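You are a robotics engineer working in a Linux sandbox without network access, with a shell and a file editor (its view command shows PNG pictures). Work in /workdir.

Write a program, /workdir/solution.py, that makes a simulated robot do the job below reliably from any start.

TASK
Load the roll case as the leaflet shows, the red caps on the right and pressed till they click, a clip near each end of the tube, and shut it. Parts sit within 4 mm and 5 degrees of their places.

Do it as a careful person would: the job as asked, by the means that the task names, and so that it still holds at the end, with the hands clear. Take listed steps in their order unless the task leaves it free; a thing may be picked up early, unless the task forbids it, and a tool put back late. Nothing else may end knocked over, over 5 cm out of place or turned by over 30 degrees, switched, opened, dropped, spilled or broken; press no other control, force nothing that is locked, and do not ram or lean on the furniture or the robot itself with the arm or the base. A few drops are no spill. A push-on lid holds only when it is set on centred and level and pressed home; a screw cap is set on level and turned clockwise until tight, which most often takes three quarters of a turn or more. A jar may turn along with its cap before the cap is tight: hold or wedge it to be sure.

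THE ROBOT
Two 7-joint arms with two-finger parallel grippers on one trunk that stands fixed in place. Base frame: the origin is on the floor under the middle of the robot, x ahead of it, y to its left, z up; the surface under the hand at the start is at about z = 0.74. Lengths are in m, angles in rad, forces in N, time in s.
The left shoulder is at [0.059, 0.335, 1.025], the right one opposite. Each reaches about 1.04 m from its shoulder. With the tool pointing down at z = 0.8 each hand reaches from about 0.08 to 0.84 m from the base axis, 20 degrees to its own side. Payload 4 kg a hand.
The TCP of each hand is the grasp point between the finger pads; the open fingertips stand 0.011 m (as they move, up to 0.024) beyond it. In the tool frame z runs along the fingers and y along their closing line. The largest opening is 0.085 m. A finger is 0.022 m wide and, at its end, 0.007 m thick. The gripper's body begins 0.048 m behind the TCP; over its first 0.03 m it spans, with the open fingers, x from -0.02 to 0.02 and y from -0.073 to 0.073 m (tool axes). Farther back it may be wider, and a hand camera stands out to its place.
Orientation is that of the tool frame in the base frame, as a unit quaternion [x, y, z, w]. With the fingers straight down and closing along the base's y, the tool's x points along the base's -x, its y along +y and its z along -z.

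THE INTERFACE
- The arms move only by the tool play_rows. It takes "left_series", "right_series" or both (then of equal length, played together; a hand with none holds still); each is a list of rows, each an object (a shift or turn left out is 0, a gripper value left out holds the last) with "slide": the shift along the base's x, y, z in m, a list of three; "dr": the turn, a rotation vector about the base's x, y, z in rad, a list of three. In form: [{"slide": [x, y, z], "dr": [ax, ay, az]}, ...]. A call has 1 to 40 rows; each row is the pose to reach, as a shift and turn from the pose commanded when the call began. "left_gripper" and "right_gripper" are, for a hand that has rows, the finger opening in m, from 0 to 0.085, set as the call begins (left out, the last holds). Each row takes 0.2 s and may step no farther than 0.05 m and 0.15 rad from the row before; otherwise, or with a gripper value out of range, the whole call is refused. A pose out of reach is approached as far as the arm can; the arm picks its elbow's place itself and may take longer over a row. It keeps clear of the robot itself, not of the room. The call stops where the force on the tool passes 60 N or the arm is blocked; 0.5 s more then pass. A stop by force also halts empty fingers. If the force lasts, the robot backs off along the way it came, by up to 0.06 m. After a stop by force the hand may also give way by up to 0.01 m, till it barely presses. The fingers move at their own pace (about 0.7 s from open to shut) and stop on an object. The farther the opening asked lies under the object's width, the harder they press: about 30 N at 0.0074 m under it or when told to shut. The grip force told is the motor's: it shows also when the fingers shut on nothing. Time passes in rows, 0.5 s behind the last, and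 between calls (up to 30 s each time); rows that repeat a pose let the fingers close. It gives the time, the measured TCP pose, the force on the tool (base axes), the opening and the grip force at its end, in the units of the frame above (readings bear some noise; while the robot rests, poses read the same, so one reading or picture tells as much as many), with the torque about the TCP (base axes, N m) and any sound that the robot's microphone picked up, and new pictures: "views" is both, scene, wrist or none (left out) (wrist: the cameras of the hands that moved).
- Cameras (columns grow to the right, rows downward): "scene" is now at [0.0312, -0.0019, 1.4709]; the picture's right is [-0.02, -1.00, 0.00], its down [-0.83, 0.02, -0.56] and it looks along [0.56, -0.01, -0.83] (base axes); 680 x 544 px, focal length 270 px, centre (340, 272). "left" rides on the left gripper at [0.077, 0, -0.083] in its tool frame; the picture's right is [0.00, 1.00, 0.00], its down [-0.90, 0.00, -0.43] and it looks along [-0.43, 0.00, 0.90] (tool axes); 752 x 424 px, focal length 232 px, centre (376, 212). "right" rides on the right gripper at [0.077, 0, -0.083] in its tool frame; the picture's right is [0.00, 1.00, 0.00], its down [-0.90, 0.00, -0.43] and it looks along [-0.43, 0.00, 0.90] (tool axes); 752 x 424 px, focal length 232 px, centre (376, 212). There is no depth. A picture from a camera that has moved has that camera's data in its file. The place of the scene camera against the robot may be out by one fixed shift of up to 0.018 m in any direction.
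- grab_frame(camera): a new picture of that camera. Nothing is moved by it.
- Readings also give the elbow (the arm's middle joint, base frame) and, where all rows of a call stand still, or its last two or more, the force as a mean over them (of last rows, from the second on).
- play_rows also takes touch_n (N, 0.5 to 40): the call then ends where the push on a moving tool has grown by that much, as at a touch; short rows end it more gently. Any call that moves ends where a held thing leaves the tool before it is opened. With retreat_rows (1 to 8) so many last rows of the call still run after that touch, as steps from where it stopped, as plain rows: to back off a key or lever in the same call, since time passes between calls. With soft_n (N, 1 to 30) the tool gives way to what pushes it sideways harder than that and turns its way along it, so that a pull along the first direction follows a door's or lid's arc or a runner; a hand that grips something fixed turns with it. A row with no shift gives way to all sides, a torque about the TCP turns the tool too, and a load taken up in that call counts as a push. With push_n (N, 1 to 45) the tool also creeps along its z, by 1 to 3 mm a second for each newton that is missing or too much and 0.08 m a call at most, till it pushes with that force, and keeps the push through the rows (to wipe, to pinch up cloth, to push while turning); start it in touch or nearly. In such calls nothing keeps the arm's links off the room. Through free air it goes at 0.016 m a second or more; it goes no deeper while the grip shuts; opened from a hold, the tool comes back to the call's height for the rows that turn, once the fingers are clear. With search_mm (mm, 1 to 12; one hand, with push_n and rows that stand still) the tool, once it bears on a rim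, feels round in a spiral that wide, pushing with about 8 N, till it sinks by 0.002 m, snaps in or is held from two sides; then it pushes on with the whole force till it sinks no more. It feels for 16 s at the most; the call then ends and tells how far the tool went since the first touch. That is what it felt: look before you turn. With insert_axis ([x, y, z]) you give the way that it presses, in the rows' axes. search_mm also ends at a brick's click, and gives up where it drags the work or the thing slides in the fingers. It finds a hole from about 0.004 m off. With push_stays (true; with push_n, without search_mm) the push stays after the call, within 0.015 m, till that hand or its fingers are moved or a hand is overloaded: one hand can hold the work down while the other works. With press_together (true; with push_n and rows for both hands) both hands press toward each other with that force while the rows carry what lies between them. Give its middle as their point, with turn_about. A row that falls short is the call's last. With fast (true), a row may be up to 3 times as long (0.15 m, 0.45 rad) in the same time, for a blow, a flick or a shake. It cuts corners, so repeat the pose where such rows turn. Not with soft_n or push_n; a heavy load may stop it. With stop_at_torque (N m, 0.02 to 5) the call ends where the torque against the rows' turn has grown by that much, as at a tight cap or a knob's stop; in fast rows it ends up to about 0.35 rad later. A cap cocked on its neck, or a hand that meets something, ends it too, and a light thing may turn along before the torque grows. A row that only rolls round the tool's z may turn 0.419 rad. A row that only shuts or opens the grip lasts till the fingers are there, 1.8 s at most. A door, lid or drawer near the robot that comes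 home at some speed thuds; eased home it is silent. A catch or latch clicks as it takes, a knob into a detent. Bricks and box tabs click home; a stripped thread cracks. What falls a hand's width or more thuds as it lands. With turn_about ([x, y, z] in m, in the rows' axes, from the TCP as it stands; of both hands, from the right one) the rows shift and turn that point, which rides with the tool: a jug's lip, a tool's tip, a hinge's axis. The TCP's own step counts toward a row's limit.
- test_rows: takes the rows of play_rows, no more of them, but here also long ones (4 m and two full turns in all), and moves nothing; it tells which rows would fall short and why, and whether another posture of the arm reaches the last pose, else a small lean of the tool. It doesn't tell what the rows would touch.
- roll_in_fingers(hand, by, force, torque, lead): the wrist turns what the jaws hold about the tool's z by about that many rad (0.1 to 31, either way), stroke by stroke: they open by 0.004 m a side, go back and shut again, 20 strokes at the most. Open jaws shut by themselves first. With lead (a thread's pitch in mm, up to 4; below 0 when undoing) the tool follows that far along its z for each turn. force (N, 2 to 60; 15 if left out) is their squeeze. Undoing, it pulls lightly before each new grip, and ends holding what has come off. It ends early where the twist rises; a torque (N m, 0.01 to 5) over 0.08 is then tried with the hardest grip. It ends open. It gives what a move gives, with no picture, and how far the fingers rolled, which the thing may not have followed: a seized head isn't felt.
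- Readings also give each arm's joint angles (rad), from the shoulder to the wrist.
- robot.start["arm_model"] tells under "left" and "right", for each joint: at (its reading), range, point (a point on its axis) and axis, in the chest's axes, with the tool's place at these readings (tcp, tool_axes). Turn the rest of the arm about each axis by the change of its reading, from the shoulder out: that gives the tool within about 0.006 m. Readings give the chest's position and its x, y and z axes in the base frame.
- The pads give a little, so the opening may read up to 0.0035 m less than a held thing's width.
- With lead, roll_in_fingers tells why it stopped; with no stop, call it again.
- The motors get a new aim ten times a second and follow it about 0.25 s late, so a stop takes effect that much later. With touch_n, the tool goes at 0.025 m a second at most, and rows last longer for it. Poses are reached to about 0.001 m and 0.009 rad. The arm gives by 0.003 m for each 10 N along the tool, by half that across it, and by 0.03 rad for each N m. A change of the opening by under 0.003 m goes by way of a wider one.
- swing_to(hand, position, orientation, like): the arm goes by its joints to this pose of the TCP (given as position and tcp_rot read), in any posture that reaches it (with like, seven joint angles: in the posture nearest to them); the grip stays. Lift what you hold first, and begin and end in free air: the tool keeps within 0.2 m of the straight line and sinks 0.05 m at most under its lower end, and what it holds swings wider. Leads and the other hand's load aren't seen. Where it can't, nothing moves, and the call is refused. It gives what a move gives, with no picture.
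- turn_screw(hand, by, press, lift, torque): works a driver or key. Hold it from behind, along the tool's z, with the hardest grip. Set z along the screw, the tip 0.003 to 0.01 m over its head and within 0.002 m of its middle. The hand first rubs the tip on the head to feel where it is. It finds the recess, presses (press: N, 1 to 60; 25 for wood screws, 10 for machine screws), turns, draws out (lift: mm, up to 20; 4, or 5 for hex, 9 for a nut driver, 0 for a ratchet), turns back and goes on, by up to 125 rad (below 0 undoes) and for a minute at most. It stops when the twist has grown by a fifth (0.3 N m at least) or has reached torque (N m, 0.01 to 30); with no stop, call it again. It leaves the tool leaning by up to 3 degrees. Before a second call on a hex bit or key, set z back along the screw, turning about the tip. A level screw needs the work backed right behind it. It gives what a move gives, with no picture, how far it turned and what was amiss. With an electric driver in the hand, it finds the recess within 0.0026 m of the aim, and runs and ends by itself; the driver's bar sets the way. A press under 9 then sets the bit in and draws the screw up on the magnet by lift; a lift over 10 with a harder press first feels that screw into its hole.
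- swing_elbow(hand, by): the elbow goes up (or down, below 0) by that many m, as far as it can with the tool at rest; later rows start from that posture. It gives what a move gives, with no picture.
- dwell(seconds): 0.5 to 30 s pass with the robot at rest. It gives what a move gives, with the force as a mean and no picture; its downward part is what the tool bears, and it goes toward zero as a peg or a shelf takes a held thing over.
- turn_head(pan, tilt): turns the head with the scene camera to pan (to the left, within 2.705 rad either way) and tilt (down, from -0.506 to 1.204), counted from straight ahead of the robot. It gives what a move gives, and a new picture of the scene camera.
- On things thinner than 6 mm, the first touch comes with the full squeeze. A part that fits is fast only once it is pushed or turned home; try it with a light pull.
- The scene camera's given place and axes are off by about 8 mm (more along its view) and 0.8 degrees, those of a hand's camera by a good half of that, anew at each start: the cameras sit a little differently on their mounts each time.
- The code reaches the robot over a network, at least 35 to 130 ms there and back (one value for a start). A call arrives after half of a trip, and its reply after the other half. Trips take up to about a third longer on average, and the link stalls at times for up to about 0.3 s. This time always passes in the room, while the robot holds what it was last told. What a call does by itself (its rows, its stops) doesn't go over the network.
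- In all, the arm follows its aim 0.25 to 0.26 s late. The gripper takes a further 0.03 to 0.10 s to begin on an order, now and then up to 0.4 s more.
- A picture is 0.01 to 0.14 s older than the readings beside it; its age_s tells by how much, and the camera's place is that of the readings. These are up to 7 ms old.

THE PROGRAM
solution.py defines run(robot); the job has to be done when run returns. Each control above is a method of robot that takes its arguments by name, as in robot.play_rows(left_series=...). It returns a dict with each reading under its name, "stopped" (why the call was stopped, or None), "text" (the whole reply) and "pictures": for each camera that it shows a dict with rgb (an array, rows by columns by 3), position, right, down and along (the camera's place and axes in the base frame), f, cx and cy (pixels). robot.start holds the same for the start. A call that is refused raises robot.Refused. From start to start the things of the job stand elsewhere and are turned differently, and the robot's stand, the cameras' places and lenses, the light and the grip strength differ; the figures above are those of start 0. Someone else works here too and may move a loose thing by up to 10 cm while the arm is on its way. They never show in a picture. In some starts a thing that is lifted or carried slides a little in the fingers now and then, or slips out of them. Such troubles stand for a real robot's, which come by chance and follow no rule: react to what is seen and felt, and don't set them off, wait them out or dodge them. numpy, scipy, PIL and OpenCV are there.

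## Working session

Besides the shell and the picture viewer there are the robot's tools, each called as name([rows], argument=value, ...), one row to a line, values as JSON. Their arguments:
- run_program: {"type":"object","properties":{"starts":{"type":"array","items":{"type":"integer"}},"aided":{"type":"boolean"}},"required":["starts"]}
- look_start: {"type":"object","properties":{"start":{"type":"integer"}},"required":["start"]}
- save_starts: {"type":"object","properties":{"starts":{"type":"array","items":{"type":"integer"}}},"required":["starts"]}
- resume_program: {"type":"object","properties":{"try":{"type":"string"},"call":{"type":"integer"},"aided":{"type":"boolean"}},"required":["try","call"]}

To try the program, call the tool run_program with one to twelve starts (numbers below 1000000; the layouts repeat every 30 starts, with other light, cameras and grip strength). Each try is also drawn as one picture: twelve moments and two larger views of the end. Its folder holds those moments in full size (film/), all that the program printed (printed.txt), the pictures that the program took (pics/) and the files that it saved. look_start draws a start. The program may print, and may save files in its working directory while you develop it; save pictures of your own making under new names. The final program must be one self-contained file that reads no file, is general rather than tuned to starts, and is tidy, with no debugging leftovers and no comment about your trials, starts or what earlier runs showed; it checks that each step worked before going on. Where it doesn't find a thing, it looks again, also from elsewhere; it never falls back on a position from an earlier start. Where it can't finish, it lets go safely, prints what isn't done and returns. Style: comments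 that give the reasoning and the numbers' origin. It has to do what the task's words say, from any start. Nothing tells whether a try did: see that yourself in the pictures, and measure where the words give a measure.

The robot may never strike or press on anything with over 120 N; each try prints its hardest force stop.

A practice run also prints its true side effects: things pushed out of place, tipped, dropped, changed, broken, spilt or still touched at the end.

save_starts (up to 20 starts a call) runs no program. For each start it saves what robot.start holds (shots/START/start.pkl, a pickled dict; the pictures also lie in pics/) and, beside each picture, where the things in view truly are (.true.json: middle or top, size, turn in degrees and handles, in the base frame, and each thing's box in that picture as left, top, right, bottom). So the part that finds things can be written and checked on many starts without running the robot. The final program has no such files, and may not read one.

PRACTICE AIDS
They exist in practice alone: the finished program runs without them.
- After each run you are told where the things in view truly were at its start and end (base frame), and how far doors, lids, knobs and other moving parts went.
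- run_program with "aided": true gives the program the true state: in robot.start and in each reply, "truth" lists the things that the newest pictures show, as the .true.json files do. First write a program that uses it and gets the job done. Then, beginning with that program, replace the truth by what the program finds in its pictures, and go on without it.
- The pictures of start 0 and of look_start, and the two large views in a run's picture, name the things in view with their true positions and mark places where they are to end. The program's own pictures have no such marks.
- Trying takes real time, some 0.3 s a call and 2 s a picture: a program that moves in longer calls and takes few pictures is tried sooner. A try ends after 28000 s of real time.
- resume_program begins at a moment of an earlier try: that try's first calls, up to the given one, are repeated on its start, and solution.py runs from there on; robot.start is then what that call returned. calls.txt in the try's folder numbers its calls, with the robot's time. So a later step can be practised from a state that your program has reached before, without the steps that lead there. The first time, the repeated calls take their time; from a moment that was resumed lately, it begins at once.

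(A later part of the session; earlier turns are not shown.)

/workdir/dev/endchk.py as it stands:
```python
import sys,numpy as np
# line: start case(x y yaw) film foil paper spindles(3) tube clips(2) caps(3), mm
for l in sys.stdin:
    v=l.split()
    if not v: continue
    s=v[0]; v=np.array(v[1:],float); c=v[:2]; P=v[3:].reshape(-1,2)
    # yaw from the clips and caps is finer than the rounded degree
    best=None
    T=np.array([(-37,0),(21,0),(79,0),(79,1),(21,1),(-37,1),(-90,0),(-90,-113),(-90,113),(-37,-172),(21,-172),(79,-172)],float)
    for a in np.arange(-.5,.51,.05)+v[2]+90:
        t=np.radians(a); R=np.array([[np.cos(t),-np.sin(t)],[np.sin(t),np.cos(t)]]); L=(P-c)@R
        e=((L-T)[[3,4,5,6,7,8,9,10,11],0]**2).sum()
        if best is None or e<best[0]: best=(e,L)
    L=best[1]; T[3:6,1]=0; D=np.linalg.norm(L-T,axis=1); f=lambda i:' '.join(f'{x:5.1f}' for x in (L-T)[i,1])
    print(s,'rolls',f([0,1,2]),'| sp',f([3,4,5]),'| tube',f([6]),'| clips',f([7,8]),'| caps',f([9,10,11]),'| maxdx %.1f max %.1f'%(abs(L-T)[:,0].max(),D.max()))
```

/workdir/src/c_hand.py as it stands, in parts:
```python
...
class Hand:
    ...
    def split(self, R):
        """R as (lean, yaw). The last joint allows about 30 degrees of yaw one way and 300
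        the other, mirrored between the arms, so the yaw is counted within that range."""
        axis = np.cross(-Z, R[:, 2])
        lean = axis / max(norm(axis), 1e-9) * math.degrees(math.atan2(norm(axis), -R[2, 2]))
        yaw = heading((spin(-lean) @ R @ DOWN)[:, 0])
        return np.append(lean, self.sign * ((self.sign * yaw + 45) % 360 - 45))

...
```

run_program(starts=[412,413,414,415,416,417,418,419,420,421,422,423], aided=false)

```text
start 412: the program ran to its end; ended at 1376 s after 1026 calls; force stops 0; side effects: none; picture: runs/049_start412/film.png
truly, at the start (base frame, m): roll case middle [0.605, -0.116, 0.774], turned -93.0 degrees; clear film roll middle [0.576, 0.204, 0.762], turned -89.0 degrees; aluminium foil roll middle [0.577, 0.134, 0.762], turned -89.0 degrees; parchment roll middle [0.574, 0.274, 0.763], turned -89.0 degrees; roll spindle middle [0.581, -0.348, 0.764], turned -88.0 degrees; roll spindle middle [0.583, -0.396, 0.764], turned -88.0 degrees; roll spindle middle [0.585, -0.444, 0.764], turned -88.0 degrees; guide tube middle [0.587, -0.492, 0.764], turned -88.0 degrees; guide clip middle [0.42, 0.043, 0.755], turned -76.0 degrees; guide clip middle [0.418, -0.079, 0.759], turned -100.0 degrees; spindle cap middle [0.41, -0.128, 0.754], turned 80.0 degrees; spindle cap middle [0.401, -0.175, 0.754], turned 80.0 degrees; spindle cap middle [0.383, -0.228, 0.754], turned 47.0 degrees; roll case lid middle [0.763, -0.124, 0.917], turned to 112.0 degrees (shut 0.0, open 112.0); spindle tray middle [0.584, -0.419, 0.752], turned -88.0 degrees; roll tray middle [0.576, 0.204, 0.745], turned -89.0 degrees
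truly, at the end (base frame, m): roll case middle [0.604, -0.116, 0.774], turned -93.0 degrees; clear film roll middle [0.567, -0.113, 0.777], turned -3.0 degrees; aluminium foil roll middle [0.625, -0.118, 0.777], turned -4.0 degrees; parchment roll middle [0.683, -0.121, 0.777], turned -3.0 degrees; roll spindle middle [0.683, -0.119, 0.784], turned 177.0 degrees; roll spindle middle [0.625, -0.116, 0.784], turned 177.0 degrees; roll spindle middle [0.568, -0.113, 0.784], turned 177.0 degrees; guide tube middle [0.515, -0.111, 0.792], turned 177.0 degrees; guide clip middle [0.509, -0.224, 0.791], turned 177.0 degrees; guide clip middle [0.521, 0.001, 0.791], turned -3.0 degrees; spindle cap middle [0.558, -0.286, 0.784], turned 177.0 degrees; spindle cap middle [0.615, -0.289, 0.784], turned 178.0 degrees; spindle cap middle [0.674, -0.292, 0.784], turned 177.0 degrees; red tea towel middle [0.458, -0.852, 0.758]; spindle tray middle [0.583, -0.418, 0.752], turned -88.0 degrees
truly, parts that move: roll case lid turns from 0 (shut) to 112 (open) degrees: 112 at the start, -0 to 112 on the way, -0 at the end

start 413: the program ran to its end; ended at 1433 s after 1134 calls; force stops 0; side effects: none; picture: runs/049_start413/film.png
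truly, at the start (base frame, m): roll case middle [0.512, -0.022, 0.774], turned -79.0 degrees; clear film roll middle [0.443, 0.304, 0.762], turned -95.0 degrees; aluminium foil roll middle [0.437, 0.234, 0.762], turned -95.0 degrees; parchment roll middle [0.449, 0.374, 0.763], turned -95.0 degrees; roll spindle middle [0.476, -0.256, 0.764], turned -88.0 degrees; roll spindle middle [0.477, -0.304, 0.764], turned -88.0 degrees; roll spindle middle [0.478, -0.352, 0.764], turned -88.0 degrees; guide tube middle [0.48, -0.4, 0.764], turned -88.0 degrees; guide clip middle [0.337, 0.138, 0.755], turned 121.0 degrees; guide clip middle [0.305, 0.03, 0.759], turned -90.0 degrees; spindle cap middle [0.305, -0.02, 0.754], turned 90.0 degrees; spindle cap middle [0.305, -0.068, 0.754], turned 90.0 degrees; spindle cap middle [0.298, -0.179, 0.75], turned -126.0 degrees; roll case lid middle [0.668, 0.008, 0.917], turned to 112.0 degrees (shut 0.0, open 112.0); roll tray middle [0.443, 0.304, 0.745], turned -95.0 degrees; roll case leaflet middle [0.785, 0.26, 0.873], turned -94.0 degrees
truly, at the end (base frame, m): roll case middle [0.512, -0.021, 0.774], turned -79.0 degrees; clear film roll middle [0.476, -0.027, 0.777], turned 10.0 degrees; aluminium foil roll middle [0.532, -0.018, 0.777], turned 10.0 degrees; parchment roll middle [0.59, -0.006, 0.777], turned 10.0 degrees; roll spindle middle [0.589, -0.006, 0.784], turned -170.0 degrees; roll spindle middle [0.532, -0.017, 0.784], turned -170.0 degrees; roll spindle middle [0.475, -0.027, 0.784], turned -170.0 degrees; guide tube middle [0.424, -0.037, 0.792], turned -169.0 degrees; guide clip middle [0.445, -0.15, 0.791], turned 11.0 degrees; guide clip middle [0.403, 0.074, 0.791], turned 11.0 degrees; spindle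 cap middle [0.507, -0.197, 0.784], turned -167.0 degrees; spindle cap middle [0.564, -0.187, 0.784], turned -170.0 degrees; spindle cap middle [0.621, -0.176, 0.784], turned -170.0 degrees; red tea towel middle [0.358, -0.752, 0.758]; blue dish cloth middle [0.59, -0.747, 0.759]; spindle tray middle [0.478, -0.329, 0.752], turned -88.0 degrees
truly, parts that move: roll case lid turns from 0 (shut) to 112 (open) degrees: 112 at the start, -0 to 112 on the way, -0 at the end

start 414: the program ran to its end; ended at 1445 s after 1115 calls; force stops 0; side effects: none; picture: runs/049_start414/film.png
truly, at the start (base frame, m): roll case middle [0.593, -0.015, 0.774], turned -91.0 degrees; clear film roll middle [0.546, 0.302, 0.762], turned -95.0 degrees; aluminium foil roll middle [0.54, 0.233, 0.762], turned -95.0 degrees; parchment roll middle [0.553, 0.372, 0.763], turned -95.0 degrees; roll spindle middle [0.593, -0.266, 0.764], turned -84.0 degrees; roll spindle middle [0.598, -0.314, 0.764], turned -84.0 degrees; roll spindle middle [0.603, -0.361, 0.764], turned -84.0 degrees; guide tube middle [0.609, -0.409, 0.764], turned -84.0 degrees; guide clip middle [0.446, 0.149, 0.755], turned -112.0 degrees; guide clip middle [0.404, 0.09, 0.759], turned 121.0 degrees; spindle cap middle [0.405, -0.02, 0.754], turned 90.0 degrees; spindle cap middle [0.405, -0.068, 0.754], turned 90.0 degrees; spindle cap middle [0.43, -0.165, 0.75], turned -162.0 degrees; roll tray middle [0.546, 0.302, 0.745], turned -95.0 degrees; fittings tray middle [0.405, -0.02, 0.745], turned -90.0 degrees; roll case lid middle [0.752, -0.018, 0.917], turned to 112.0 degrees (shut 0.0, open 112.0)
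truly, at the end (base frame, m): roll case middle [0.593, -0.015, 0.774], turned -91.0 degrees; clear film roll middle [0.558, -0.015, 0.777], turned -1.0 degrees; aluminium foil roll middle [0.614, -0.015, 0.777], turned -1.0 degrees; parchment roll middle [0.673, -0.016, 0.777], turned -1.0 degrees; roll spindle middle [0.672, -0.016, 0.784], turned 179.0 degrees; roll spindle middle [0.615, -0.014, 0.784], turned 179.0 degrees; roll spindle middle [0.556, -0.013, 0.784], turned 179.0 degrees; guide tube middle [0.503, -0.012, 0.792], turned 179.0 degrees; guide clip middle [0.501, -0.126, 0.791], turned 179.0 degrees; guide clip middle [0.506, 0.102, 0.791], turned 179.0 degrees; spindle cap middle [0.552, -0.186, 0.784], turned 179.0 degrees; spindle cap middle [0.611, -0.187, 0.784], turned -1.0 degrees; spindle cap middle [0.668, -0.189, 0.784], turned 179.0 degrees; red tea towel middle [0.458, -0.752, 0.758]
truly, parts that move: roll case lid turns from 0 (shut) to 112 (open) degrees: 112 at the start, -0 to 112 on the way, -0 at the end
the spindle cap has been moved
the fingers met something above the guide clip

start 415: the program ran to its end; ended at 2075 s after 1601 calls; force stops 0; side effects: none; picture: runs/049_start415/film.png
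truly, at the start (base frame, m): roll case middle [0.517, -0.044, 0.774], turned -90.0 degrees; clear film roll middle [0.418, 0.3, 0.762], turned -86.0 degrees; aluminium foil roll middle [0.422, 0.23, 0.762], turned -86.0 degrees; parchment roll middle [0.414, 0.369, 0.763], turned -86.0 degrees; roll spindle middle [0.439, -0.27, 0.764], turned -89.0 degrees; roll spindle middle [0.439, -0.318, 0.764], turned -89.0 degrees; roll spindle middle [0.44, -0.366, 0.764], turned -89.0 degrees; guide tube middle [0.441, -0.414, 0.764], turned -89.0 degrees; guide clip middle [0.252, 0.134, 0.755], turned -176.0 degrees; guide clip middle [0.317, 0.039, 0.759], turned -89.0 degrees; spindle cap middle [0.318, -0.011, 0.754], turned 91.0 degrees; spindle cap middle [0.318, -0.059, 0.754], turned 91.0 degrees; spindle cap middle [0.267, -0.185, 0.75], turned 52.0 degrees; roll case lid middle [0.676, -0.043, 0.917], turned to 112.0 degrees (shut 0.0, open 112.0); spindle tray middle [0.44, -0.342, 0.752], turned -89.0 degrees; roll tray middle [0.418, 0.3, 0.745], turned -86.0 degrees
truly, at the end (base frame, m): roll case middle [0.517, -0.044, 0.774], turned -90.0 degrees; clear film roll middle [0.481, -0.044, 0.777], turned 1.0 degrees; aluminium foil roll middle [0.538, -0.043, 0.777], turned 1.0 degrees; parchment roll middle [0.596, -0.044, 0.777], turned 0.0 degrees; roll spindle middle [0.596, -0.043, 0.784], turned -180.0 degrees; roll spindle middle [0.538, -0.043, 0.784], turned -179.0 degrees; roll spindle middle [0.48, -0.044, 0.784], turned -180.0 degrees; guide tube middle [0.428, -0.046, 0.792], turned -180.0 degrees; guide clip middle [0.429, -0.159, 0.791], turned 0.0 degrees; guide clip middle [0.427, 0.068, 0.791], turned 0.0 degrees; spindle cap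 middle [0.481, -0.217, 0.784], turned 0.0 degrees; spindle cap middle [0.54, -0.216, 0.784], turned 1.0 degrees; spindle cap middle [0.597, -0.216, 0.784], turned 0.0 degrees; red tea towel middle [0.358, -0.752, 0.758]; blue dish cloth middle [0.59, -0.747, 0.759]; spindle tray middle [0.44, -0.345, 0.752], turned -88.0 degrees
truly, parts that move: roll case lid turns from 0 (shut) to 112 (open) degrees: 112 at the start, -0 to 112 on the way, -0 at the end
the roll spindle is not seen in the left hand
the roll spindle is not seen in the left hand
the roll spindle is not seen in the left hand
the roll spindle is not seen in the left hand
the roll spindle is not seen in the left hand
the roll spindle is not seen in the left hand

start 416: the program ran to its end; ended at 1403 s after 1104 calls; force stops 0; side effects: none; picture: runs/049_start416/film.png
truly, at the start (base frame, m): roll case middle [0.572, 0.015, 0.774], turned -81.0 degrees; clear film roll middle [0.529, 0.342, 0.762], turned -86.0 degrees; aluminium foil roll middle [0.534, 0.272, 0.762], turned -86.0 degrees; parchment roll middle [0.524, 0.412, 0.763], turned -86.0 degrees; roll spindle middle [0.481, -0.214, 0.764], turned -90.0 degrees; roll spindle middle [0.481, -0.262, 0.764], turned -90.0 degrees; roll spindle middle [0.481, -0.31, 0.764], turned -90.0 degrees; guide tube middle [0.48, -0.358, 0.764], turned -90.0 degrees; guide clip middle [0.307, 0.2, 0.755], turned 79.0 degrees; guide clip middle [0.355, 0.08, 0.759], turned -90.0 degrees; spindle cap middle [0.365, 0.028, 0.754], turned 71.0 degrees; spindle cap middle [0.355, -0.018, 0.754], turned 90.0 degrees; spindle cap middle [0.397, -0.148, 0.75], turned 92.0 degrees; spindle tray middle [0.481, -0.286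, 0.752], turned -90.0 degrees; roll case lid middle [0.728, 0.039, 0.917], turned to 112.0 degrees (shut 0.0, open 112.0); fittings tray middle [0.355, 0.03, 0.745], turned -90.0 degrees
truly, at the end (base frame, m): roll case middle [0.572, 0.015, 0.774], turned -81.0 degrees; clear film roll middle [0.536, 0.01, 0.776], turned 9.0 degrees; aluminium foil roll middle [0.594, 0.018, 0.777], turned 9.0 degrees; parchment roll middle [0.65, 0.027, 0.777], turned 8.0 degrees; roll spindle middle [0.65, 0.028, 0.784], turned -171.0 degrees; roll spindle middle [0.593, 0.019, 0.784], turned -171.0 degrees; roll spindle middle [0.536, 0.011, 0.784], turned -171.0 degrees; guide tube middle [0.484, 0.001, 0.792], turned -171.0 degrees; guide clip middle [0.501, -0.112, 0.791], turned 9.0 degrees; guide clip middle [0.466, 0.113, 0.791], turned 9.0 degrees; spindle cap middle [0.561, -0.16, 0.784], turned 9.0 degrees; spindle cap middle [0.619, -0.152, 0.784], turned -151.0 degrees; spindle cap middle [0.676, -0.143, 0.784], turned -171.0 degrees; red tea towel middle [0.408, -0.702, 0.758]; blue dish cloth middle [0.64, -0.697, 0.759]; roll tray middle [0.529, 0.342, 0.745], turned -86.0 degrees
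truly, parts that move: roll case lid turns from 0 (shut) to 112 (open) degrees: 112 at the start, -0 to 112 on the way, -0 at the end

start 417: the program ran to its end; ended at 1360 s after 1053 calls; force stops 0; side effects: none; picture: runs/049_start417/film.png
truly, at the start (base frame, m): roll case middle [0.522, 0.037, 0.774], turned -80.0 degrees; clear film roll middle [0.431, 0.347, 0.762], turned -88.0 degrees; aluminium foil roll middle [0.433, 0.277, 0.762], turned -88.0 degrees; parchment roll middle [0.428, 0.417, 0.763], turned -88.0 degrees; roll spindle middle [0.454, -0.197, 0.764], turned -91.0 degrees; roll spindle middle [0.453, -0.245, 0.764], turned -91.0 degrees; roll spindle middle [0.451, -0.293, 0.764], turned -91.0 degrees; guide tube middle [0.45, -0.341, 0.764], turned -91.0 degrees; guide clip middle [0.322, 0.195, 0.75], turned 179.0 degrees; guide clip middle [0.319, 0.114, 0.759], turned -164.0 degrees; spindle cap middle [0.305, 0.03, 0.754], turned 90.0 degrees; spindle cap middle [0.305, -0.018, 0.754], turned 90.0 degrees; spindle cap middle [0.253, -0.12, 0.75], turned -150.0 degrees; roll case lid middle [0.678, 0.063, 0.917], turned to 112.0 degrees (shut 0.0, open 112.0); roll tray middle [0.431, 0.347, 0.745], turned -88.0 degrees; spindle tray middle [0.452, -0.269, 0.752], turned -91.0 degrees
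truly, at the end (base frame, m): roll case middle [0.522, 0.037, 0.774], turned -80.0 degrees; clear film roll middle [0.485, 0.031, 0.776], turned 10.0 degrees; aluminium foil roll middle [0.543, 0.04, 0.777], turned 10.0 degrees; parchment roll middle [0.6, 0.05, 0.777], turned 9.0 degrees; roll spindle middle [0.6, 0.051, 0.784], turned -170.0 degrees; roll spindle middle [0.543, 0.041, 0.784], turned -170.0 degrees; roll spindle middle [0.485, 0.032, 0.784], turned -170.0 degrees; guide tube middle [0.434, 0.022, 0.792], turned -170.0 degrees; guide clip middle [0.453, -0.09, 0.791], turned -170.0 degrees; guide clip middle [0.415, 0.134, 0.791], turned 10.0 degrees; spindle cap middle [0.515, -0.139, 0.784], turned -169.0 degrees; spindle cap middle [0.572, -0.129, 0.784], turned -152.0 degrees; spindle cap middle [0.629, -0.12, 0.784], turned -170.0 degrees; red tea towel middle [0.358, -0.702, 0.758]; blue dish cloth middle [0.59, -0.697, 0.759]; roll tray middle [0.431, 0.347, 0.745], turned -88.0 degrees
truly, parts that move: roll case lid turns from 0 (shut) to 112 (open) degrees: 112 at the start, -0 to 112 on the way, -0 at the end

start 418: the program ran to its end; ended at 1412 s after 1066 calls; force stops 0; side effects: none; picture: runs/049_start418/film.png
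truly, at the start (base frame, m): roll case middle [0.558, 0.038, 0.774], turned -103.0 degrees; clear film roll middle [0.494, 0.351, 0.762], turned -90.0 degrees; aluminium foil roll middle [0.494, 0.281, 0.762], turned -90.0 degrees; parchment roll middle [0.494, 0.421, 0.763], turned -90.0 degrees; roll spindle middle [0.49, -0.214, 0.764], turned -90.0 degrees; roll spindle middle [0.49, -0.262, 0.764], turned -90.0 degrees; roll spindle middle [0.49, -0.31, 0.764], turned -90.0 degrees; guide tube middle [0.49, -0.358, 0.764], turned -90.0 degrees; guide clip middle [0.308, 0.205, 0.755], turned -50.0 degrees; guide clip middle [0.305, 0.091, 0.755], turned 24.0 degrees; spindle cap middle [0.369, 0.071, 0.754], turned -167.0 degrees; spindle cap middle [0.355, -0.018, 0.754], turned 90.0 degrees; spindle cap middle [0.315, -0.141, 0.75], turned -160.0 degrees; roll case lid middle [0.712, 0.002, 0.917], turned to 112.0 degrees (shut 0.0, open 112.0); spindle tray middle [0.49, -0.285, 0.752], turned -90.0 degrees; fittings tray middle [0.355, 0.03, 0.745], turned -90.0 degrees
truly, at the end (base frame, m): roll case middle [0.557, 0.038, 0.774], turned -103.0 degrees; clear film roll middle [0.521, 0.047, 0.777], turned -13.0 degrees; aluminium foil roll middle [0.578, 0.034, 0.777], turned -13.0 degrees; parchment roll middle [0.633, 0.02, 0.777], turned -13.0 degrees; roll spindle middle [0.634, 0.021, 0.784], turned 167.0 degrees; roll spindle middle [0.578, 0.034, 0.784], turned 167.0 degrees; roll spindle middle [0.522, 0.047, 0.784], turned 167.0 degrees; guide tube middle [0.47, 0.059, 0.792], turned 167.0 degrees; guide clip middle [0.445, -0.053, 0.791], turned 167.0 degrees; guide clip middle [0.495, 0.167, 0.791], turned -13.0 degrees; spindle cap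 middle [0.483, -0.122, 0.784], turned 167.0 degrees; spindle cap middle [0.539, -0.135, 0.784], turned -13.0 degrees; spindle cap middle [0.595, -0.148, 0.784], turned 167.0 degrees; red tea towel middle [0.408, -0.702, 0.758]; blue dish cloth middle [0.64, -0.698, 0.759]; roll tray middle [0.494, 0.351, 0.745], turned -90.0 degrees
truly, parts that move: roll case lid turns from 0 (shut) to 112 (open) degrees: 112 at the start, -0 to 112 on the way, -0 at the end

start 419: the program ran to its end; ended at 1479 s after 1125 calls; force stops 0; side effects: none; picture: runs/049_start419/film.png
truly, at the start (base frame, m): roll case middle [0.488, -0.003, 0.774], turned -89.0 degrees; clear film roll middle [0.461, 0.305, 0.762], turned -93.0 degrees; aluminium foil roll middle [0.457, 0.235, 0.762], turned -93.0 degrees; parchment roll middle [0.464, 0.375, 0.763], turned -93.0 degrees; roll spindle middle [0.449, -0.243, 0.764], turned -82.0 degrees; roll spindle middle [0.456, -0.291, 0.764], turned -82.0 degrees; roll spindle middle [0.463, -0.338, 0.764], turned -82.0 degrees; guide tube middle [0.47, -0.386, 0.764], turned -82.0 degrees; guide clip middle [0.295, 0.158, 0.755], turned 7.0 degrees; guide clip middle [0.298, 0.022, 0.759], turned -91.0 degrees; spindle cap middle [0.297, -0.028, 0.754], turned 89.0 degrees; spindle cap middle [0.296, -0.076, 0.754], turned 89.0 degrees; spindle cap middle [0.295, -0.124, 0.754], turned 89.0 degrees; roll case lid middle [0.647, -0.001, 0.917], turned to 112.0 degrees (shut 0.0, open 112.0); spindle tray middle [0.459, -0.314, 0.752], turned -82.0 degrees; roll tray middle [0.461, 0.305, 0.745], turned -93.0 degrees
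truly, at the end (base frame, m): roll case middle [0.488, -0.003, 0.774], turned -89.0 degrees; clear film roll middle [0.452, -0.003, 0.777], turned 0.0 degrees; aluminium foil roll middle [0.51, -0.002, 0.776], turned 0.0 degrees; parchment roll middle [0.568, -0.002, 0.777], turned 0.0 degrees; roll spindle middle [0.567, -0.001, 0.784], turned -180.0 degrees; roll spindle middle [0.51, -0.002, 0.784], turned -180.0 degrees; roll spindle middle [0.451, -0.002, 0.784], turned -180.0 degrees; guide tube middle [0.399, -0.003, 0.792], turned -179.0 degrees; guide clip middle [0.4, -0.116, 0.791], turned -179.0 degrees; guide clip middle [0.398, 0.109, 0.791], turned 1.0 degrees; spindle cap middle [0.453, -0.175, 0.784], turned 0.0 degrees; spindle cap middle [0.511, -0.175, 0.784], turned 0.0 degrees; spindle cap middle [0.569, -0.174, 0.784], turned 0.0 degrees; red tea towel middle [0.358, -0.752, 0.758]; blue dish cloth middle [0.59, -0.748, 0.759]; spindle tray middle [0.459, -0.314, 0.752], turned -82.0 degrees
truly, parts that move: roll case lid turns from 0 (shut) to 112 (open) degrees: 112 at the start, -0 to 112 on the way, -0 at the end

start 420: the program ran to its end; ended at 1517 s after 1128 calls; force stops 0; side effects: none; picture: runs/049_start420/film.png
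truly, at the start (base frame, m): roll case middle [0.582, -0.036, 0.774], turned -88.0 degrees; clear film roll middle [0.57, 0.298, 0.762], turned -78.0 degrees; aluminium foil roll middle [0.585, 0.23, 0.762], turned -78.0 degrees; parchment roll middle [0.555, 0.367, 0.763], turned -78.0 degrees; roll spindle middle [0.559, -0.266, 0.764], turned -86.0 degrees; roll spindle middle [0.563, -0.314, 0.764], turned -86.0 degrees; roll spindle middle [0.567, -0.362, 0.764], turned -86.0 degrees; guide tube middle [0.571, -0.41, 0.764], turned -86.0 degrees; guide clip middle [0.405, 0.076, 0.759], turned -90.0 degrees; guide clip middle [0.405, 0.03, 0.759], turned -90.0 degrees; spindle cap middle [0.41, -0.009, 0.754], turned -163.0 degrees; spindle cap middle [0.421, -0.081, 0.754], turned 11.0 degrees; spindle cap middle [0.344, -0.142, 0.75], turned 175.0 degrees; fittings tray middle [0.405, -0.02, 0.745], turned -90.0 degrees; roll case lid middle [0.74, -0.03, 0.917], turned to 112.0 degrees (shut 0.0, open 112.0); roll tray middle [0.57, 0.298, 0.745], turned -78.0 degrees
truly, at the end (base frame, m): roll case middle [0.582, -0.036, 0.774], turned -88.0 degrees; clear film roll middle [0.545, -0.037, 0.776], turned 2.0 degrees; aluminium foil roll middle [0.604, -0.034, 0.777], turned 2.0 degrees; parchment roll middle [0.662, -0.032, 0.777], turned 2.0 degrees; roll spindle middle [0.66, -0.032, 0.784], turned -178.0 degrees; roll spindle middle [0.603, -0.034, 0.784], turned -178.0 degrees; roll spindle middle [0.545, -0.037, 0.784], turned -178.0 degrees; guide tube middle [0.492, -0.04, 0.792], turned -178.0 degrees; guide clip middle [0.497, -0.153, 0.791], turned -178.0 degrees; guide clip middle [0.488, 0.074, 0.791], turned 2.0 degrees; spindle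 cap middle [0.552, -0.21, 0.784], turned -178.0 degrees; spindle cap middle [0.61, -0.207, 0.784], turned 2.0 degrees; spindle cap middle [0.667, -0.205, 0.784], turned -178.0 degrees; red tea towel middle [0.458, -0.752, 0.758]
truly, parts that move: roll case lid turns from 0 (shut) to 112 (open) degrees: 112 at the start, -0 to 112 on the way, -0 at the end

start 421: the program ran to its end; ended at 1312 s after 1032 calls; force stops 0; side effects: none; picture: runs/049_start421/film.png
truly, at the start (base frame, m): roll case middle [0.57, -0.062, 0.774], turned -103.0 degrees; clear film roll middle [0.462, 0.254, 0.762], turned -89.0 degrees; aluminium foil roll middle [0.463, 0.184, 0.762], turned -89.0 degrees; parchment roll middle [0.461, 0.324, 0.763], turned -89.0 degrees; roll spindle middle [0.53, -0.317, 0.764], turned -83.0 degrees; roll spindle middle [0.537, -0.365, 0.764], turned -83.0 degrees; roll spindle middle [0.543, -0.413, 0.764], turned -83.0 degrees; guide tube middle [0.549, -0.46, 0.764], turned -83.0 degrees; guide clip middle [0.312, 0.098, 0.755], turned 152.0 degrees; guide clip middle [0.34, 0.011, 0.759], turned 59.0 degrees; spindle cap middle [0.356, -0.072, 0.754], turned 88.0 degrees; spindle cap middle [0.355, -0.12, 0.754], turned 88.0 degrees; spindle cap middle [0.383, -0.227, 0.75], turned -70.0 degrees; spindle tray middle [0.54, -0.388, 0.752], turned -83.0 degrees; roll case lid middle [0.724, -0.097, 0.917], turned to 112.0 degrees (shut 0.0, open 112.0); fittings tray middle [0.356, -0.072, 0.745], turned -92.0 degrees
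truly, at the end (base frame, m): roll case middle [0.57, -0.062, 0.774], turned -103.0 degrees; clear film roll middle [0.533, -0.054, 0.777], turned -13.0 degrees; aluminium foil roll middle [0.589, -0.067, 0.777], turned -13.0 degrees; parchment roll middle [0.647, -0.079, 0.777], turned -13.0 degrees; roll spindle middle [0.647, -0.079, 0.784], turned 167.0 degrees; roll spindle middle [0.59, -0.066, 0.784], turned 167.0 degrees; roll spindle middle [0.534, -0.053, 0.784], turned 167.0 degrees; guide tube middle [0.483, -0.041, 0.792], turned 167.0 degrees; guide clip middle [0.457, -0.154, 0.791], turned -13.0 degrees; guide clip middle [0.508, 0.069, 0.791], turned 167.0 degrees; spindle cap middle [0.496, -0.222, 0.784], turned -13.0 degrees; spindle cap middle [0.551, -0.234, 0.784], turned -13.0 degrees; spindle cap middle [0.608, -0.247, 0.784], turned -13.0 degrees; red tea towel middle [0.408, -0.802, 0.758]; spindle tray middle [0.539, -0.386, 0.752], turned -83.0 degrees; blue dish cloth middle [0.64, -0.797, 0.759]
truly, parts that move: roll case lid turns from 0 (shut) to 112 (open) degrees: 112 at the start, -0 to 112 on the way, -0 at the end

start 422: the program ran to its end; ended at 1525 s after 1244 calls; force stops 0; side effects: none; picture: runs/049_start422/film.png
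truly, at the start (base frame, m): roll case middle [0.443, 0.05, 0.774], turned -92.0 degrees; clear film roll middle [0.417, 0.353, 0.762], turned -91.0 degrees; aluminium foil roll middle [0.416, 0.283, 0.762], turned -91.0 degrees; parchment roll middle [0.418, 0.423, 0.763], turned -91.0 degrees; roll spindle middle [0.443, -0.209, 0.764], turned -86.0 degrees; roll spindle middle [0.446, -0.257, 0.764], turned -86.0 degrees; roll spindle middle [0.449, -0.304, 0.764], turned -86.0 degrees; guide tube middle [0.452, -0.352, 0.764], turned -86.0 degrees; guide clip middle [0.255, 0.126, 0.759], turned -90.0 degrees; guide clip middle [0.255, 0.08, 0.759], turned -90.0 degrees; spindle cap middle [0.274, 0.033, 0.754], turned 47.0 degrees; spindle cap middle [0.238, -0.057, 0.754], turned -148.0 degrees; spindle cap middle [0.217, -0.144, 0.75], turned -145.0 degrees; roll tray middle [0.417, 0.353, 0.745], turned -91.0 degrees; spindle tray middle [0.448, -0.28, 0.752], turned -86.0 degrees; roll case lid middle [0.602, 0.045, 0.917], turned to 112.0 degrees (shut 0.0, open 112.0)
truly, at the end (base frame, m): roll case middle [0.443, 0.05, 0.774], turned -92.0 degrees; aluminium foil roll middle [0.463, 0.049, 0.777], turned -2.0 degrees; parchment roll middle [0.522, 0.049, 0.777], turned -2.0 degrees; roll spindle middle [0.523, 0.047, 0.784], turned 178.0 degrees; roll spindle middle [0.464, 0.05, 0.784], turned 178.0 degrees; roll spindle middle [0.406, 0.052, 0.784], turned 178.0 degrees; guide tube middle [0.354, 0.052, 0.792], turned 178.0 degrees; guide clip middle [0.35, -0.061, 0.791], turned 178.0 degrees; guide clip middle [0.358, 0.166, 0.791], turned -2.0 degrees; spindle cap middle [0.4, -0.121, 0.784], turned -2.0 degrees; spindle cap middle [0.458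, -0.123, 0.784], turned 178.0 degrees; spindle cap middle [0.517, -0.126, 0.784], turned 178.0 degrees; red tea towel middle [0.308, -0.702, 0.758]; blue dish cloth middle [0.54, -0.698, 0.759]; roll tray middle [0.417, 0.353, 0.745], turned -91.0 degrees
truly, parts that move: roll case lid turns from 0 (shut) to 112 (open) degrees: 112 at the start, -0 to 112 on the way, -0 at the end

start 423: the program ran to its end; ended at 1401 s after 1113 calls; force stops 0; side effects: none; picture: runs/049_start423/film.png
truly, at the start (base frame, m): roll case middle [0.577, -0.114, 0.774], turned -79.0 degrees; clear film roll middle [0.491, 0.2, 0.762], turned -90.0 degrees; aluminium foil roll middle [0.492, 0.13, 0.762], turned -90.0 degrees; parchment roll middle [0.49, 0.27, 0.763], turned -90.0 degrees; roll spindle middle [0.545, -0.37, 0.764], turned -96.0 degrees; roll spindle middle [0.54, -0.417, 0.764], turned -96.0 degrees; roll spindle middle [0.535, -0.465, 0.764], turned -96.0 degrees; guide tube middle [0.53, -0.513, 0.764], turned -96.0 degrees; guide clip middle [0.304, 0.012, 0.755], turned 101.0 degrees; guide clip middle [0.368, -0.062, 0.759], turned -90.0 degrees; spindle cap middle [0.368, -0.112, 0.754], turned 90.0 degrees; spindle cap middle [0.356, -0.201, 0.754], turned 96.0 degrees; spindle cap middle [0.322, -0.28, 0.75], turned -88.0 degrees; roll case lid middle [0.733, -0.084, 0.917], turned to 112.0 degrees (shut 0.0, open 112.0); spindle tray middle [0.538, -0.441, 0.752], turned -96.0 degrees; roll tray middle [0.491, 0.2, 0.745], turned -90.0 degrees
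truly, at the end (base frame, m): roll case middle [0.577, -0.114, 0.774], turned -79.0 degrees; clear film roll middle [0.541, -0.121, 0.776], turned 11.0 degrees; aluminium foil roll middle [0.598, -0.11, 0.776], turned 11.0 degrees; parchment roll middle [0.655, -0.099, 0.777], turned 11.0 degrees; roll spindle middle [0.655, -0.098, 0.784], turned -169.0 degrees; roll spindle middle [0.597, -0.109, 0.784], turned -169.0 degrees; roll spindle middle [0.541, -0.12, 0.784], turned -169.0 degrees; guide tube middle [0.489, -0.13, 0.792], turned -169.0 degrees; guide clip middle [0.51, -0.241, 0.791], turned 11.0 degrees; guide clip middle [0.467, -0.02, 0.791], turned 11.0 degrees; spindle cap middle [0.573, -0.29, 0.784], turned -169.0 degrees; spindle cap middle [0.629, -0.279, 0.784], turned -169.0 degrees; spindle cap middle [0.687, -0.268, 0.784], turned 11.0 degrees; spindle tray middle [0.537, -0.441, 0.752], turned -96.0 degrees; red tea towel middle [0.408, -0.852, 0.758]
truly, parts that move: roll case lid turns from 0 (shut) to 112 (open) degrees: 112 at the start, -0 to 112 on the way, -0 at the end
```

```bash
cd /workdir && python dev/endchk.py <<'E'
412 604 -116 -93 567 -113 625 -118 683 -121 683 -119 625 -116 568 -113 515 -111 509 -224 521 1 558 -286 615 -289 674 -292
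413 512 -21 -79 476 -27 532 -18 590 -6 589 -6 532 -17 475 -27 424 -37 445 -150 403 74 507 -197 564 -187 621 -176
414 593 -15 -91 558 -15 614 -15 673 -16 672 -16 615 -14 556 -13 503 -12 501 -126 506 102 552 -186 611 -187 668 -189
415 517 -44 -90 481 -44 538 -43 596 -44 596 -43 538 -43 480 -44 428 -46 429 -159 427 68 481 -217 540 -216 597 -216
416 572 15 -81 536 10 594 18 650 27 650 28 593 19 536 11 484 1 501 -112 466 113 561 -160 619 -152 676 -143
417 522 37 -80 485 31 543 40 600 50 600 51 543 41 485 32 434 22 453 -90 415 134 515 -139 572 -129 629 -120
418 557 38 -103 521 47 578 34 633 20 634 21 578 34 522 47 470 59 445 -53 495 167 483 -122 539 -135 595 -148
419 488 -3 -89 452 -3 510 -2 568 -2 567 -1 510 -2 451 -2 399 -3 400 -116 398 109 453 -175 511 -175 569 -174
420 582 -36 -88 545 -37 604 -34 662 -32 660 -32 603 -34 545 -37 492 -40 497 -153 488 74 552 -210 610 -207 667 -205
421 570 -62 -103 533 -54 589 -67 647 -79 647 -79 590 -66 534 -53 483 -41 457 -154 508 69 496 -222 551 -234 608 -247
422 443 50 -92 406 51 463 49 522 49 523 47 464 50 406 52 354 52 350 -61 358 166 400 -121 458 -123 517 -126
423 577 -114 -79 541 -121 598 -110 655 -99 655 -98 597 -109 541 -120 489 -130 510 -241 467 -20 573 -290 629 -279 687 -268
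E
ls runs/049_start415/pics | wc -l; ls runs/049_start415/pics | grep png | tr '\n' ' ' | cut -c1-2500; ls runs/049_start422/pics | grep png | tail -22 | tr '\n' ' '; cat dev/lib.py dev/m.py
```

```text
412 rolls   1.0  -0.9  -0.7 | sp   1.3   1.1   1.0 | tube   0.2 | clips   0.0  -0.7 | caps  -0.2  -0.2   0.0 | maxdx 1.0 max 1.4
413 rolls   0.7  -0.7   0.5 | sp   0.7   0.3   0.8 | tube   0.3 | clips  -1.6   0.3 | caps  -0.1  -0.7  -0.3 | maxdx 0.8 max 1.7
414 rolls  -0.8   0.5   0.7 | sp   0.7   1.5   1.2 | tube   1.0 | clips   0.0   2.1 | caps   0.1   0.4  -0.3 | maxdx 2.0 max 2.1
415 rolls   0.3   0.8  -0.6 | sp   0.4   0.8   0.3 | tube  -1.3 | clips  -1.3  -0.3 | caps  -0.7  -0.2  -0.6 | maxdx 1.1 max 1.7
416 rolls   0.5  -0.4   0.1 | sp   1.1   0.8   1.5 | tube  -0.5 | clips  -1.8  -0.1 | caps   0.7  -0.2   0.1 | maxdx 1.2 max 1.9
417 rolls   0.4  -0.6  -0.4 | sp   0.6   0.4   1.3 | tube   0.1 | clips  -0.5   0.7 | caps  -0.3  -0.1  -0.9 | maxdx 1.0 max 1.4
418 rolls   0.8   0.8  -0.6 | sp   0.6   0.8   1.0 | tube   1.1 | clips  -0.6  -1.0 | caps  -0.5  -0.7  -0.9 | maxdx 1.0 max 1.3
419 rolls   0.4   0.8   0.1 | sp   1.1   0.8   1.4 | tube   1.0 | clips   1.0   0.0 | caps   0.4  -0.2   0.1 | maxdx 1.3 max 1.4
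420 rolls   0.5   1.1   0.9 | sp   0.9   1.2   0.5 | tube  -0.5 | clips  -0.6   0.6 | caps  -0.7   0.0  -0.2 | maxdx 1.1 max 1.6
421 rolls  -0.5  -0.6   0.8 | sp   0.8   0.6   0.7 | tube   0.9 | clips  -2.1   0.7 | caps  -0.5   0.1   0.3 | maxdx 1.4 max 2.1
422 rolls  -0.2  -0.3   1.6 | sp  -0.3   0.7   0.8 | tube  -1.0 | clips  -1.0   0.1 | caps  -0.3  -0.4  -1.4 | maxdx 1.2 max 1.7
423 rolls  -0.1  -0.0   0.1 | sp   1.1   1.2   0.9 | tube   0.8 | clips   0.8  -0.1 | caps  -0.1   0.2   0.1 | maxdx 0.8 max 1.3
290
000_left.png 000_right.png 000_scene.png 011_scene.png 012_scene.png 020_right.png 023_right.png 028_right.png 034_right.png 042_right.png 058_left.png 062_left.png 067_left.png 073_left.png 080_left.png 090_scene.png 091_scene.png 092_scene.png 1005_right.png 100_left.png 1021_left.png 1045_right.png 1059_scene.png 1066_right.png 108_left.png 1111_scene.png 1112_scene.png 1126_right.png 1136_right.png 1145_right.png 1156_scene.png 116_left.png 1178_scene.png 1179_scene.png 1189_right.png 1193_right.png 1199_right.png 1210_scene.png 1230_scene.png 1231_scene.png 1240_right.png 1244_right.png 1253_right.png 1265_scene.png 1285_scene.png 1286_scene.png 1291_right.png 1298_right.png 1304_right.png 1332_left.png 1345_scene.png 1360_left.png 1367_left.png 1372_left.png 139_right.png 1421_left.png 1452_left.png 1457_scene.png 1467_left.png 1471_left.png 1478_left.png 1527_left.png 1538_scene.png 1553_right.png 1569_right.png 156_scene.png 1585_right.png 1591_scene.png 1598_right.png 1602_right.png 1606_right.png 1622_right.png 1626_right.png 1631_right.png 1636_scene.png 1644_scene.png 167_scene.png 168_scene.png 174_right.png 182_right.png 201_left.png 226_right.png 254_scene.png 255_scene.png 260_right.png 268_right.png 284_left.png 309_right.png 335_scene.png 336_scene.png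 342_right.png 349_right.png 367_left.png 392_right.png 406_scene.png 413_right.png 451_scene.png 452_scene.png 458_left.png 465_left.png 474_left.png 491_right.png 504_scene.png 513_scene.png 514_scene.png 519_right.png 525_right.png 542_left.png 565_right.png 592_scene.png 593_scene.png 598_right.png 604_right.png 619_left.png 644_right.png 669_scene.png 670_scene.png 675_right.png 681_right.png 695_left.png 720_right.png 746_scene.png 747_scene.png 752_right.png 758_right.png 771_left.png 795_right.png 808_scene.png 815_right.png 856_scene.png 857_scene.png 862_left.png 869_left.png 876_left.png 891_right.png 909_scene.png 918_scene.png 919_scene.png 924_right.png 930_right.png 944_left.png 965_right.png 993_scene.png 994_scene.png 999_right.png 
751_scene.png 752_scene.png 768_right.png 774_right.png 782_right.png 794_scene.png 814_scene.png 815_scene.png 828_right.png 832_right.png 840_right.png 852_scene.png 872_scene.png 873_scene.png 878_right.png 884_right.png 890_right.png 915_left.png 929_scene.png 944_left.png 951_left.png 957_left.png import pickle,glob,sys,os,time
for f in ('a_base','b_parts','d1_picture','d2_case','d3_rods','d4_fittings','d5_sight'):
    if os.path.exists(f'/workdir/src/{f}.py'): exec(compile(open(f'/workdir/src/{f}.py').read(),f,'exec'))
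from PIL import Image
Z6=np.zeros(6)
def ld(f): return pickle.load(open(f,'rb'))
def files(run,tag): return sorted(glob.glob(f'/workdir/runs/{run}/p*_{tag}.pkl'))
def tcase(truth):
    t=[t for t in truth if t['name']=='roll case'][0]
    return Pose(vec(1000*t['centre'][0],1000*t['centre'][1],TABLE),spin(Z*(t['yaw']+90)))
def tparts(truth,kind):
    out=[]
    for t in truth:
        if t['name']==kind.name:
            a=spin(Z*(t['yaw']+90))@spin(Y*(t['tilt']-90))@X
            out.append(Part(kind,1000*np.array(t['centre']),a if kind.length>100 or t['tilt']>45 else -Z))
    return out
def shot0(s):
    import json
    p=ld(f'/workdir/shots/{s}/start.pkl')['pictures']['scene']; T={}
    for c in ('scene','left','right'):
        for t in json.load(open(f'/workdir/shots/{s}/pics/000_{c}.true.json'))['things']: T[(t['name'],tuple(t['centre']))]=t
    p['truth']=list(T.values()); return p
def show(ims,cols=1,sc=1,out='/workdir/dev/a.png'):
    ims=[np.clip(i,0,255).astype(np.uint8) for i in ims]
    ims=[cv2.resize(i if i.ndim==3 else np.dstack([i]*3),None,fx=sc,fy=sc,interpolation=cv2.INTER_CUBIC) for i in ims]
    w=max(i.shape[1] for i in ims)+2;h=max(i.shape[0] for i in ims)+2
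    W=Image.new('RGB',(w*cols,h*((len(ims)+cols-1)//cols)))
    for k,i in enumerate(ims): W.paste(Image.fromarray(i),(w*(k%cols),h*(k//cols)))
    W.save(out)
np.set_printoptions(precision=2,suppress=True,linewidth=170)
_M={}
def mounts(run):
    if run not in _M:
        t=tcase(ld(files(run,'scene_survey')[0])['truth']); views=[]
        for side in ('right','left'):
            v=[]
            for f in files(run,side+'_cal'):
                pic=Picture(ld(f),Z6)
                try: L=find_letters(pic,find_print(pic,t,30,4))
                except Trouble: continue
                if len(L)>=5: v.append((pic,L))
            views.append(v)
        c,m,e=adjust(t,views); _M[run]={'right':m[0],'left':m[1],'case':c,'scene':Z6}
    return _M[run]
def pic_of(f):
    p=ld(f); run=f.split('/')[-2]; pic=Picture(p,mounts(run)[p['cam']]); pic.truth=p['truth']; pic.cam=p['cam']
    pic.tools={k:Pose(v[0],v[1]) for k,v in p['tools'].items()}; pic.gaps={k:v[2] for k,v in p['tools'].items()}; pic.name=run[-1]+':'+f.split('/')[-1][1:4]; return pic
RUNS=['021_start0','020_start1']+[f'023_start{k}' for k in range(2,8)]
def npic(f):
    p=ld(f); pic=Picture(p,p['mount']); pic.truth=p['truth']; pic.cam=p['cam']; pic.case=p['case'] and Pose(*p['case'])
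    if p['cam']=='scene': pic.correct(np.append(p['head_error']@pic.given.R,np.zeros(3)))
    pic.tools={k:Pose(v[0],v[1]) for k,v in p['tools'].items()}; pic.gaps={k:v[2] for k,v in p['tools'].items()}; pic.name=f.split('/')[-2].replace('_start','/')+':'+f.split('/')[-1][1:4]; return pic
def pn(run,n): return npic(glob.glob(f'/workdir/runs/{run.replace("/","_start")}/p{n:03d}_*.pkl')[0])
import sys,pickle,glob
from PIL import Image
# m.py scale cols run:n[:crop] ...
sc,cols=float(sys.argv[1]),int(sys.argv[2]);ims=[]
for a in sys.argv[3:]:
    a=a.split(':');f=glob.glob(f'/workdir/runs/{a[0].replace("/","_start")}/p{int(a[1]):03d}_*.pkl')[0]
    im=Image.fromarray(pickle.load(open(f,'rb'))['rgb'])
    if len(a)>2: im=im.crop([int(v) for v in a[2].split(',')])
    ims.append(im.resize((int(im.width*sc),int(im.height*sc)),Image.LANCZOS))
w=max(i.width for i in ims);h=max(i.height for i in ims)
W=Image.new('RGB',(w*cols,h*((len(ims)+cols-1)//cols)))
for k,i in enumerate(ims): W.paste(i,(w*(k%cols),h*(k//cols)))
W.save('/workdir/dev/a.png')
```

```bash
cd /workdir && cat > dev/g.py <<'E'
import sys,glob
from PIL import Image
# g.py scale cols run/start:name[:crop] ...
sc,cols=float(sys.argv[1]),int(sys.argv[2]);ims=[]
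for a in sys.argv[3:]:
    a=a.split(':');f=glob.glob(f'/workdir/runs/{a[0].replace("/","_start")}/pics/{a[1]}_*.png')[0]
    im=Image.open(f).convert('RGB')
    if len(a)>2: im=im.crop([int(v) for v in a[2].split(',')])
    ims.append(im.resize((int(im.width*sc),int(im.height*sc)),Image.LANCZOS))
w=max(i.width for i in ims);h=max(i.height for i in ims)
W=Image.new('RGB',(w*cols,h*((len(ims)+cols-1)//cols)))
for k,i in enumerate(ims): W.paste(i,(w*(k%cols),h*(k//cols)))
W.save('/workdir/dev/a.png')
E
c=200,20,600,250; python dev/g.py 1.2 3 049/415:226:$c 049/415:309:$c 049/415:392:$c 049/415:565:$c 049/415:644:$c 049/415:720:$c 049/415:795:$c 049/415:965:$c 049/415:1045:$c; ls runs/049_start422/pics | grep png | sort -n | tail -14 | tr '\n' ' '; cat runs/049_start415/pics/226_right.json | cut -c1-600
```

```text
1185_right.png 1189_right.png 1193_right.png 1209_right.png 1213_right.png 1217_right.png 1232_right.png 1236_right.png 1240_right.png 1255_right.png 1260_right.png 1264_right.png 1272_scene.png 1280_scene.png {"position": [0.3305, -0.0606, 0.9959], "right": [-0.0041, 1.0, -0.0018], "down": [0.2476, 0.0028, 0.9689], "along": [0.9689, 0.0035, -0.2476], "f": 232.1, "cx": 376.0, "cy": 212.0, "age_s": 0.031}
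```

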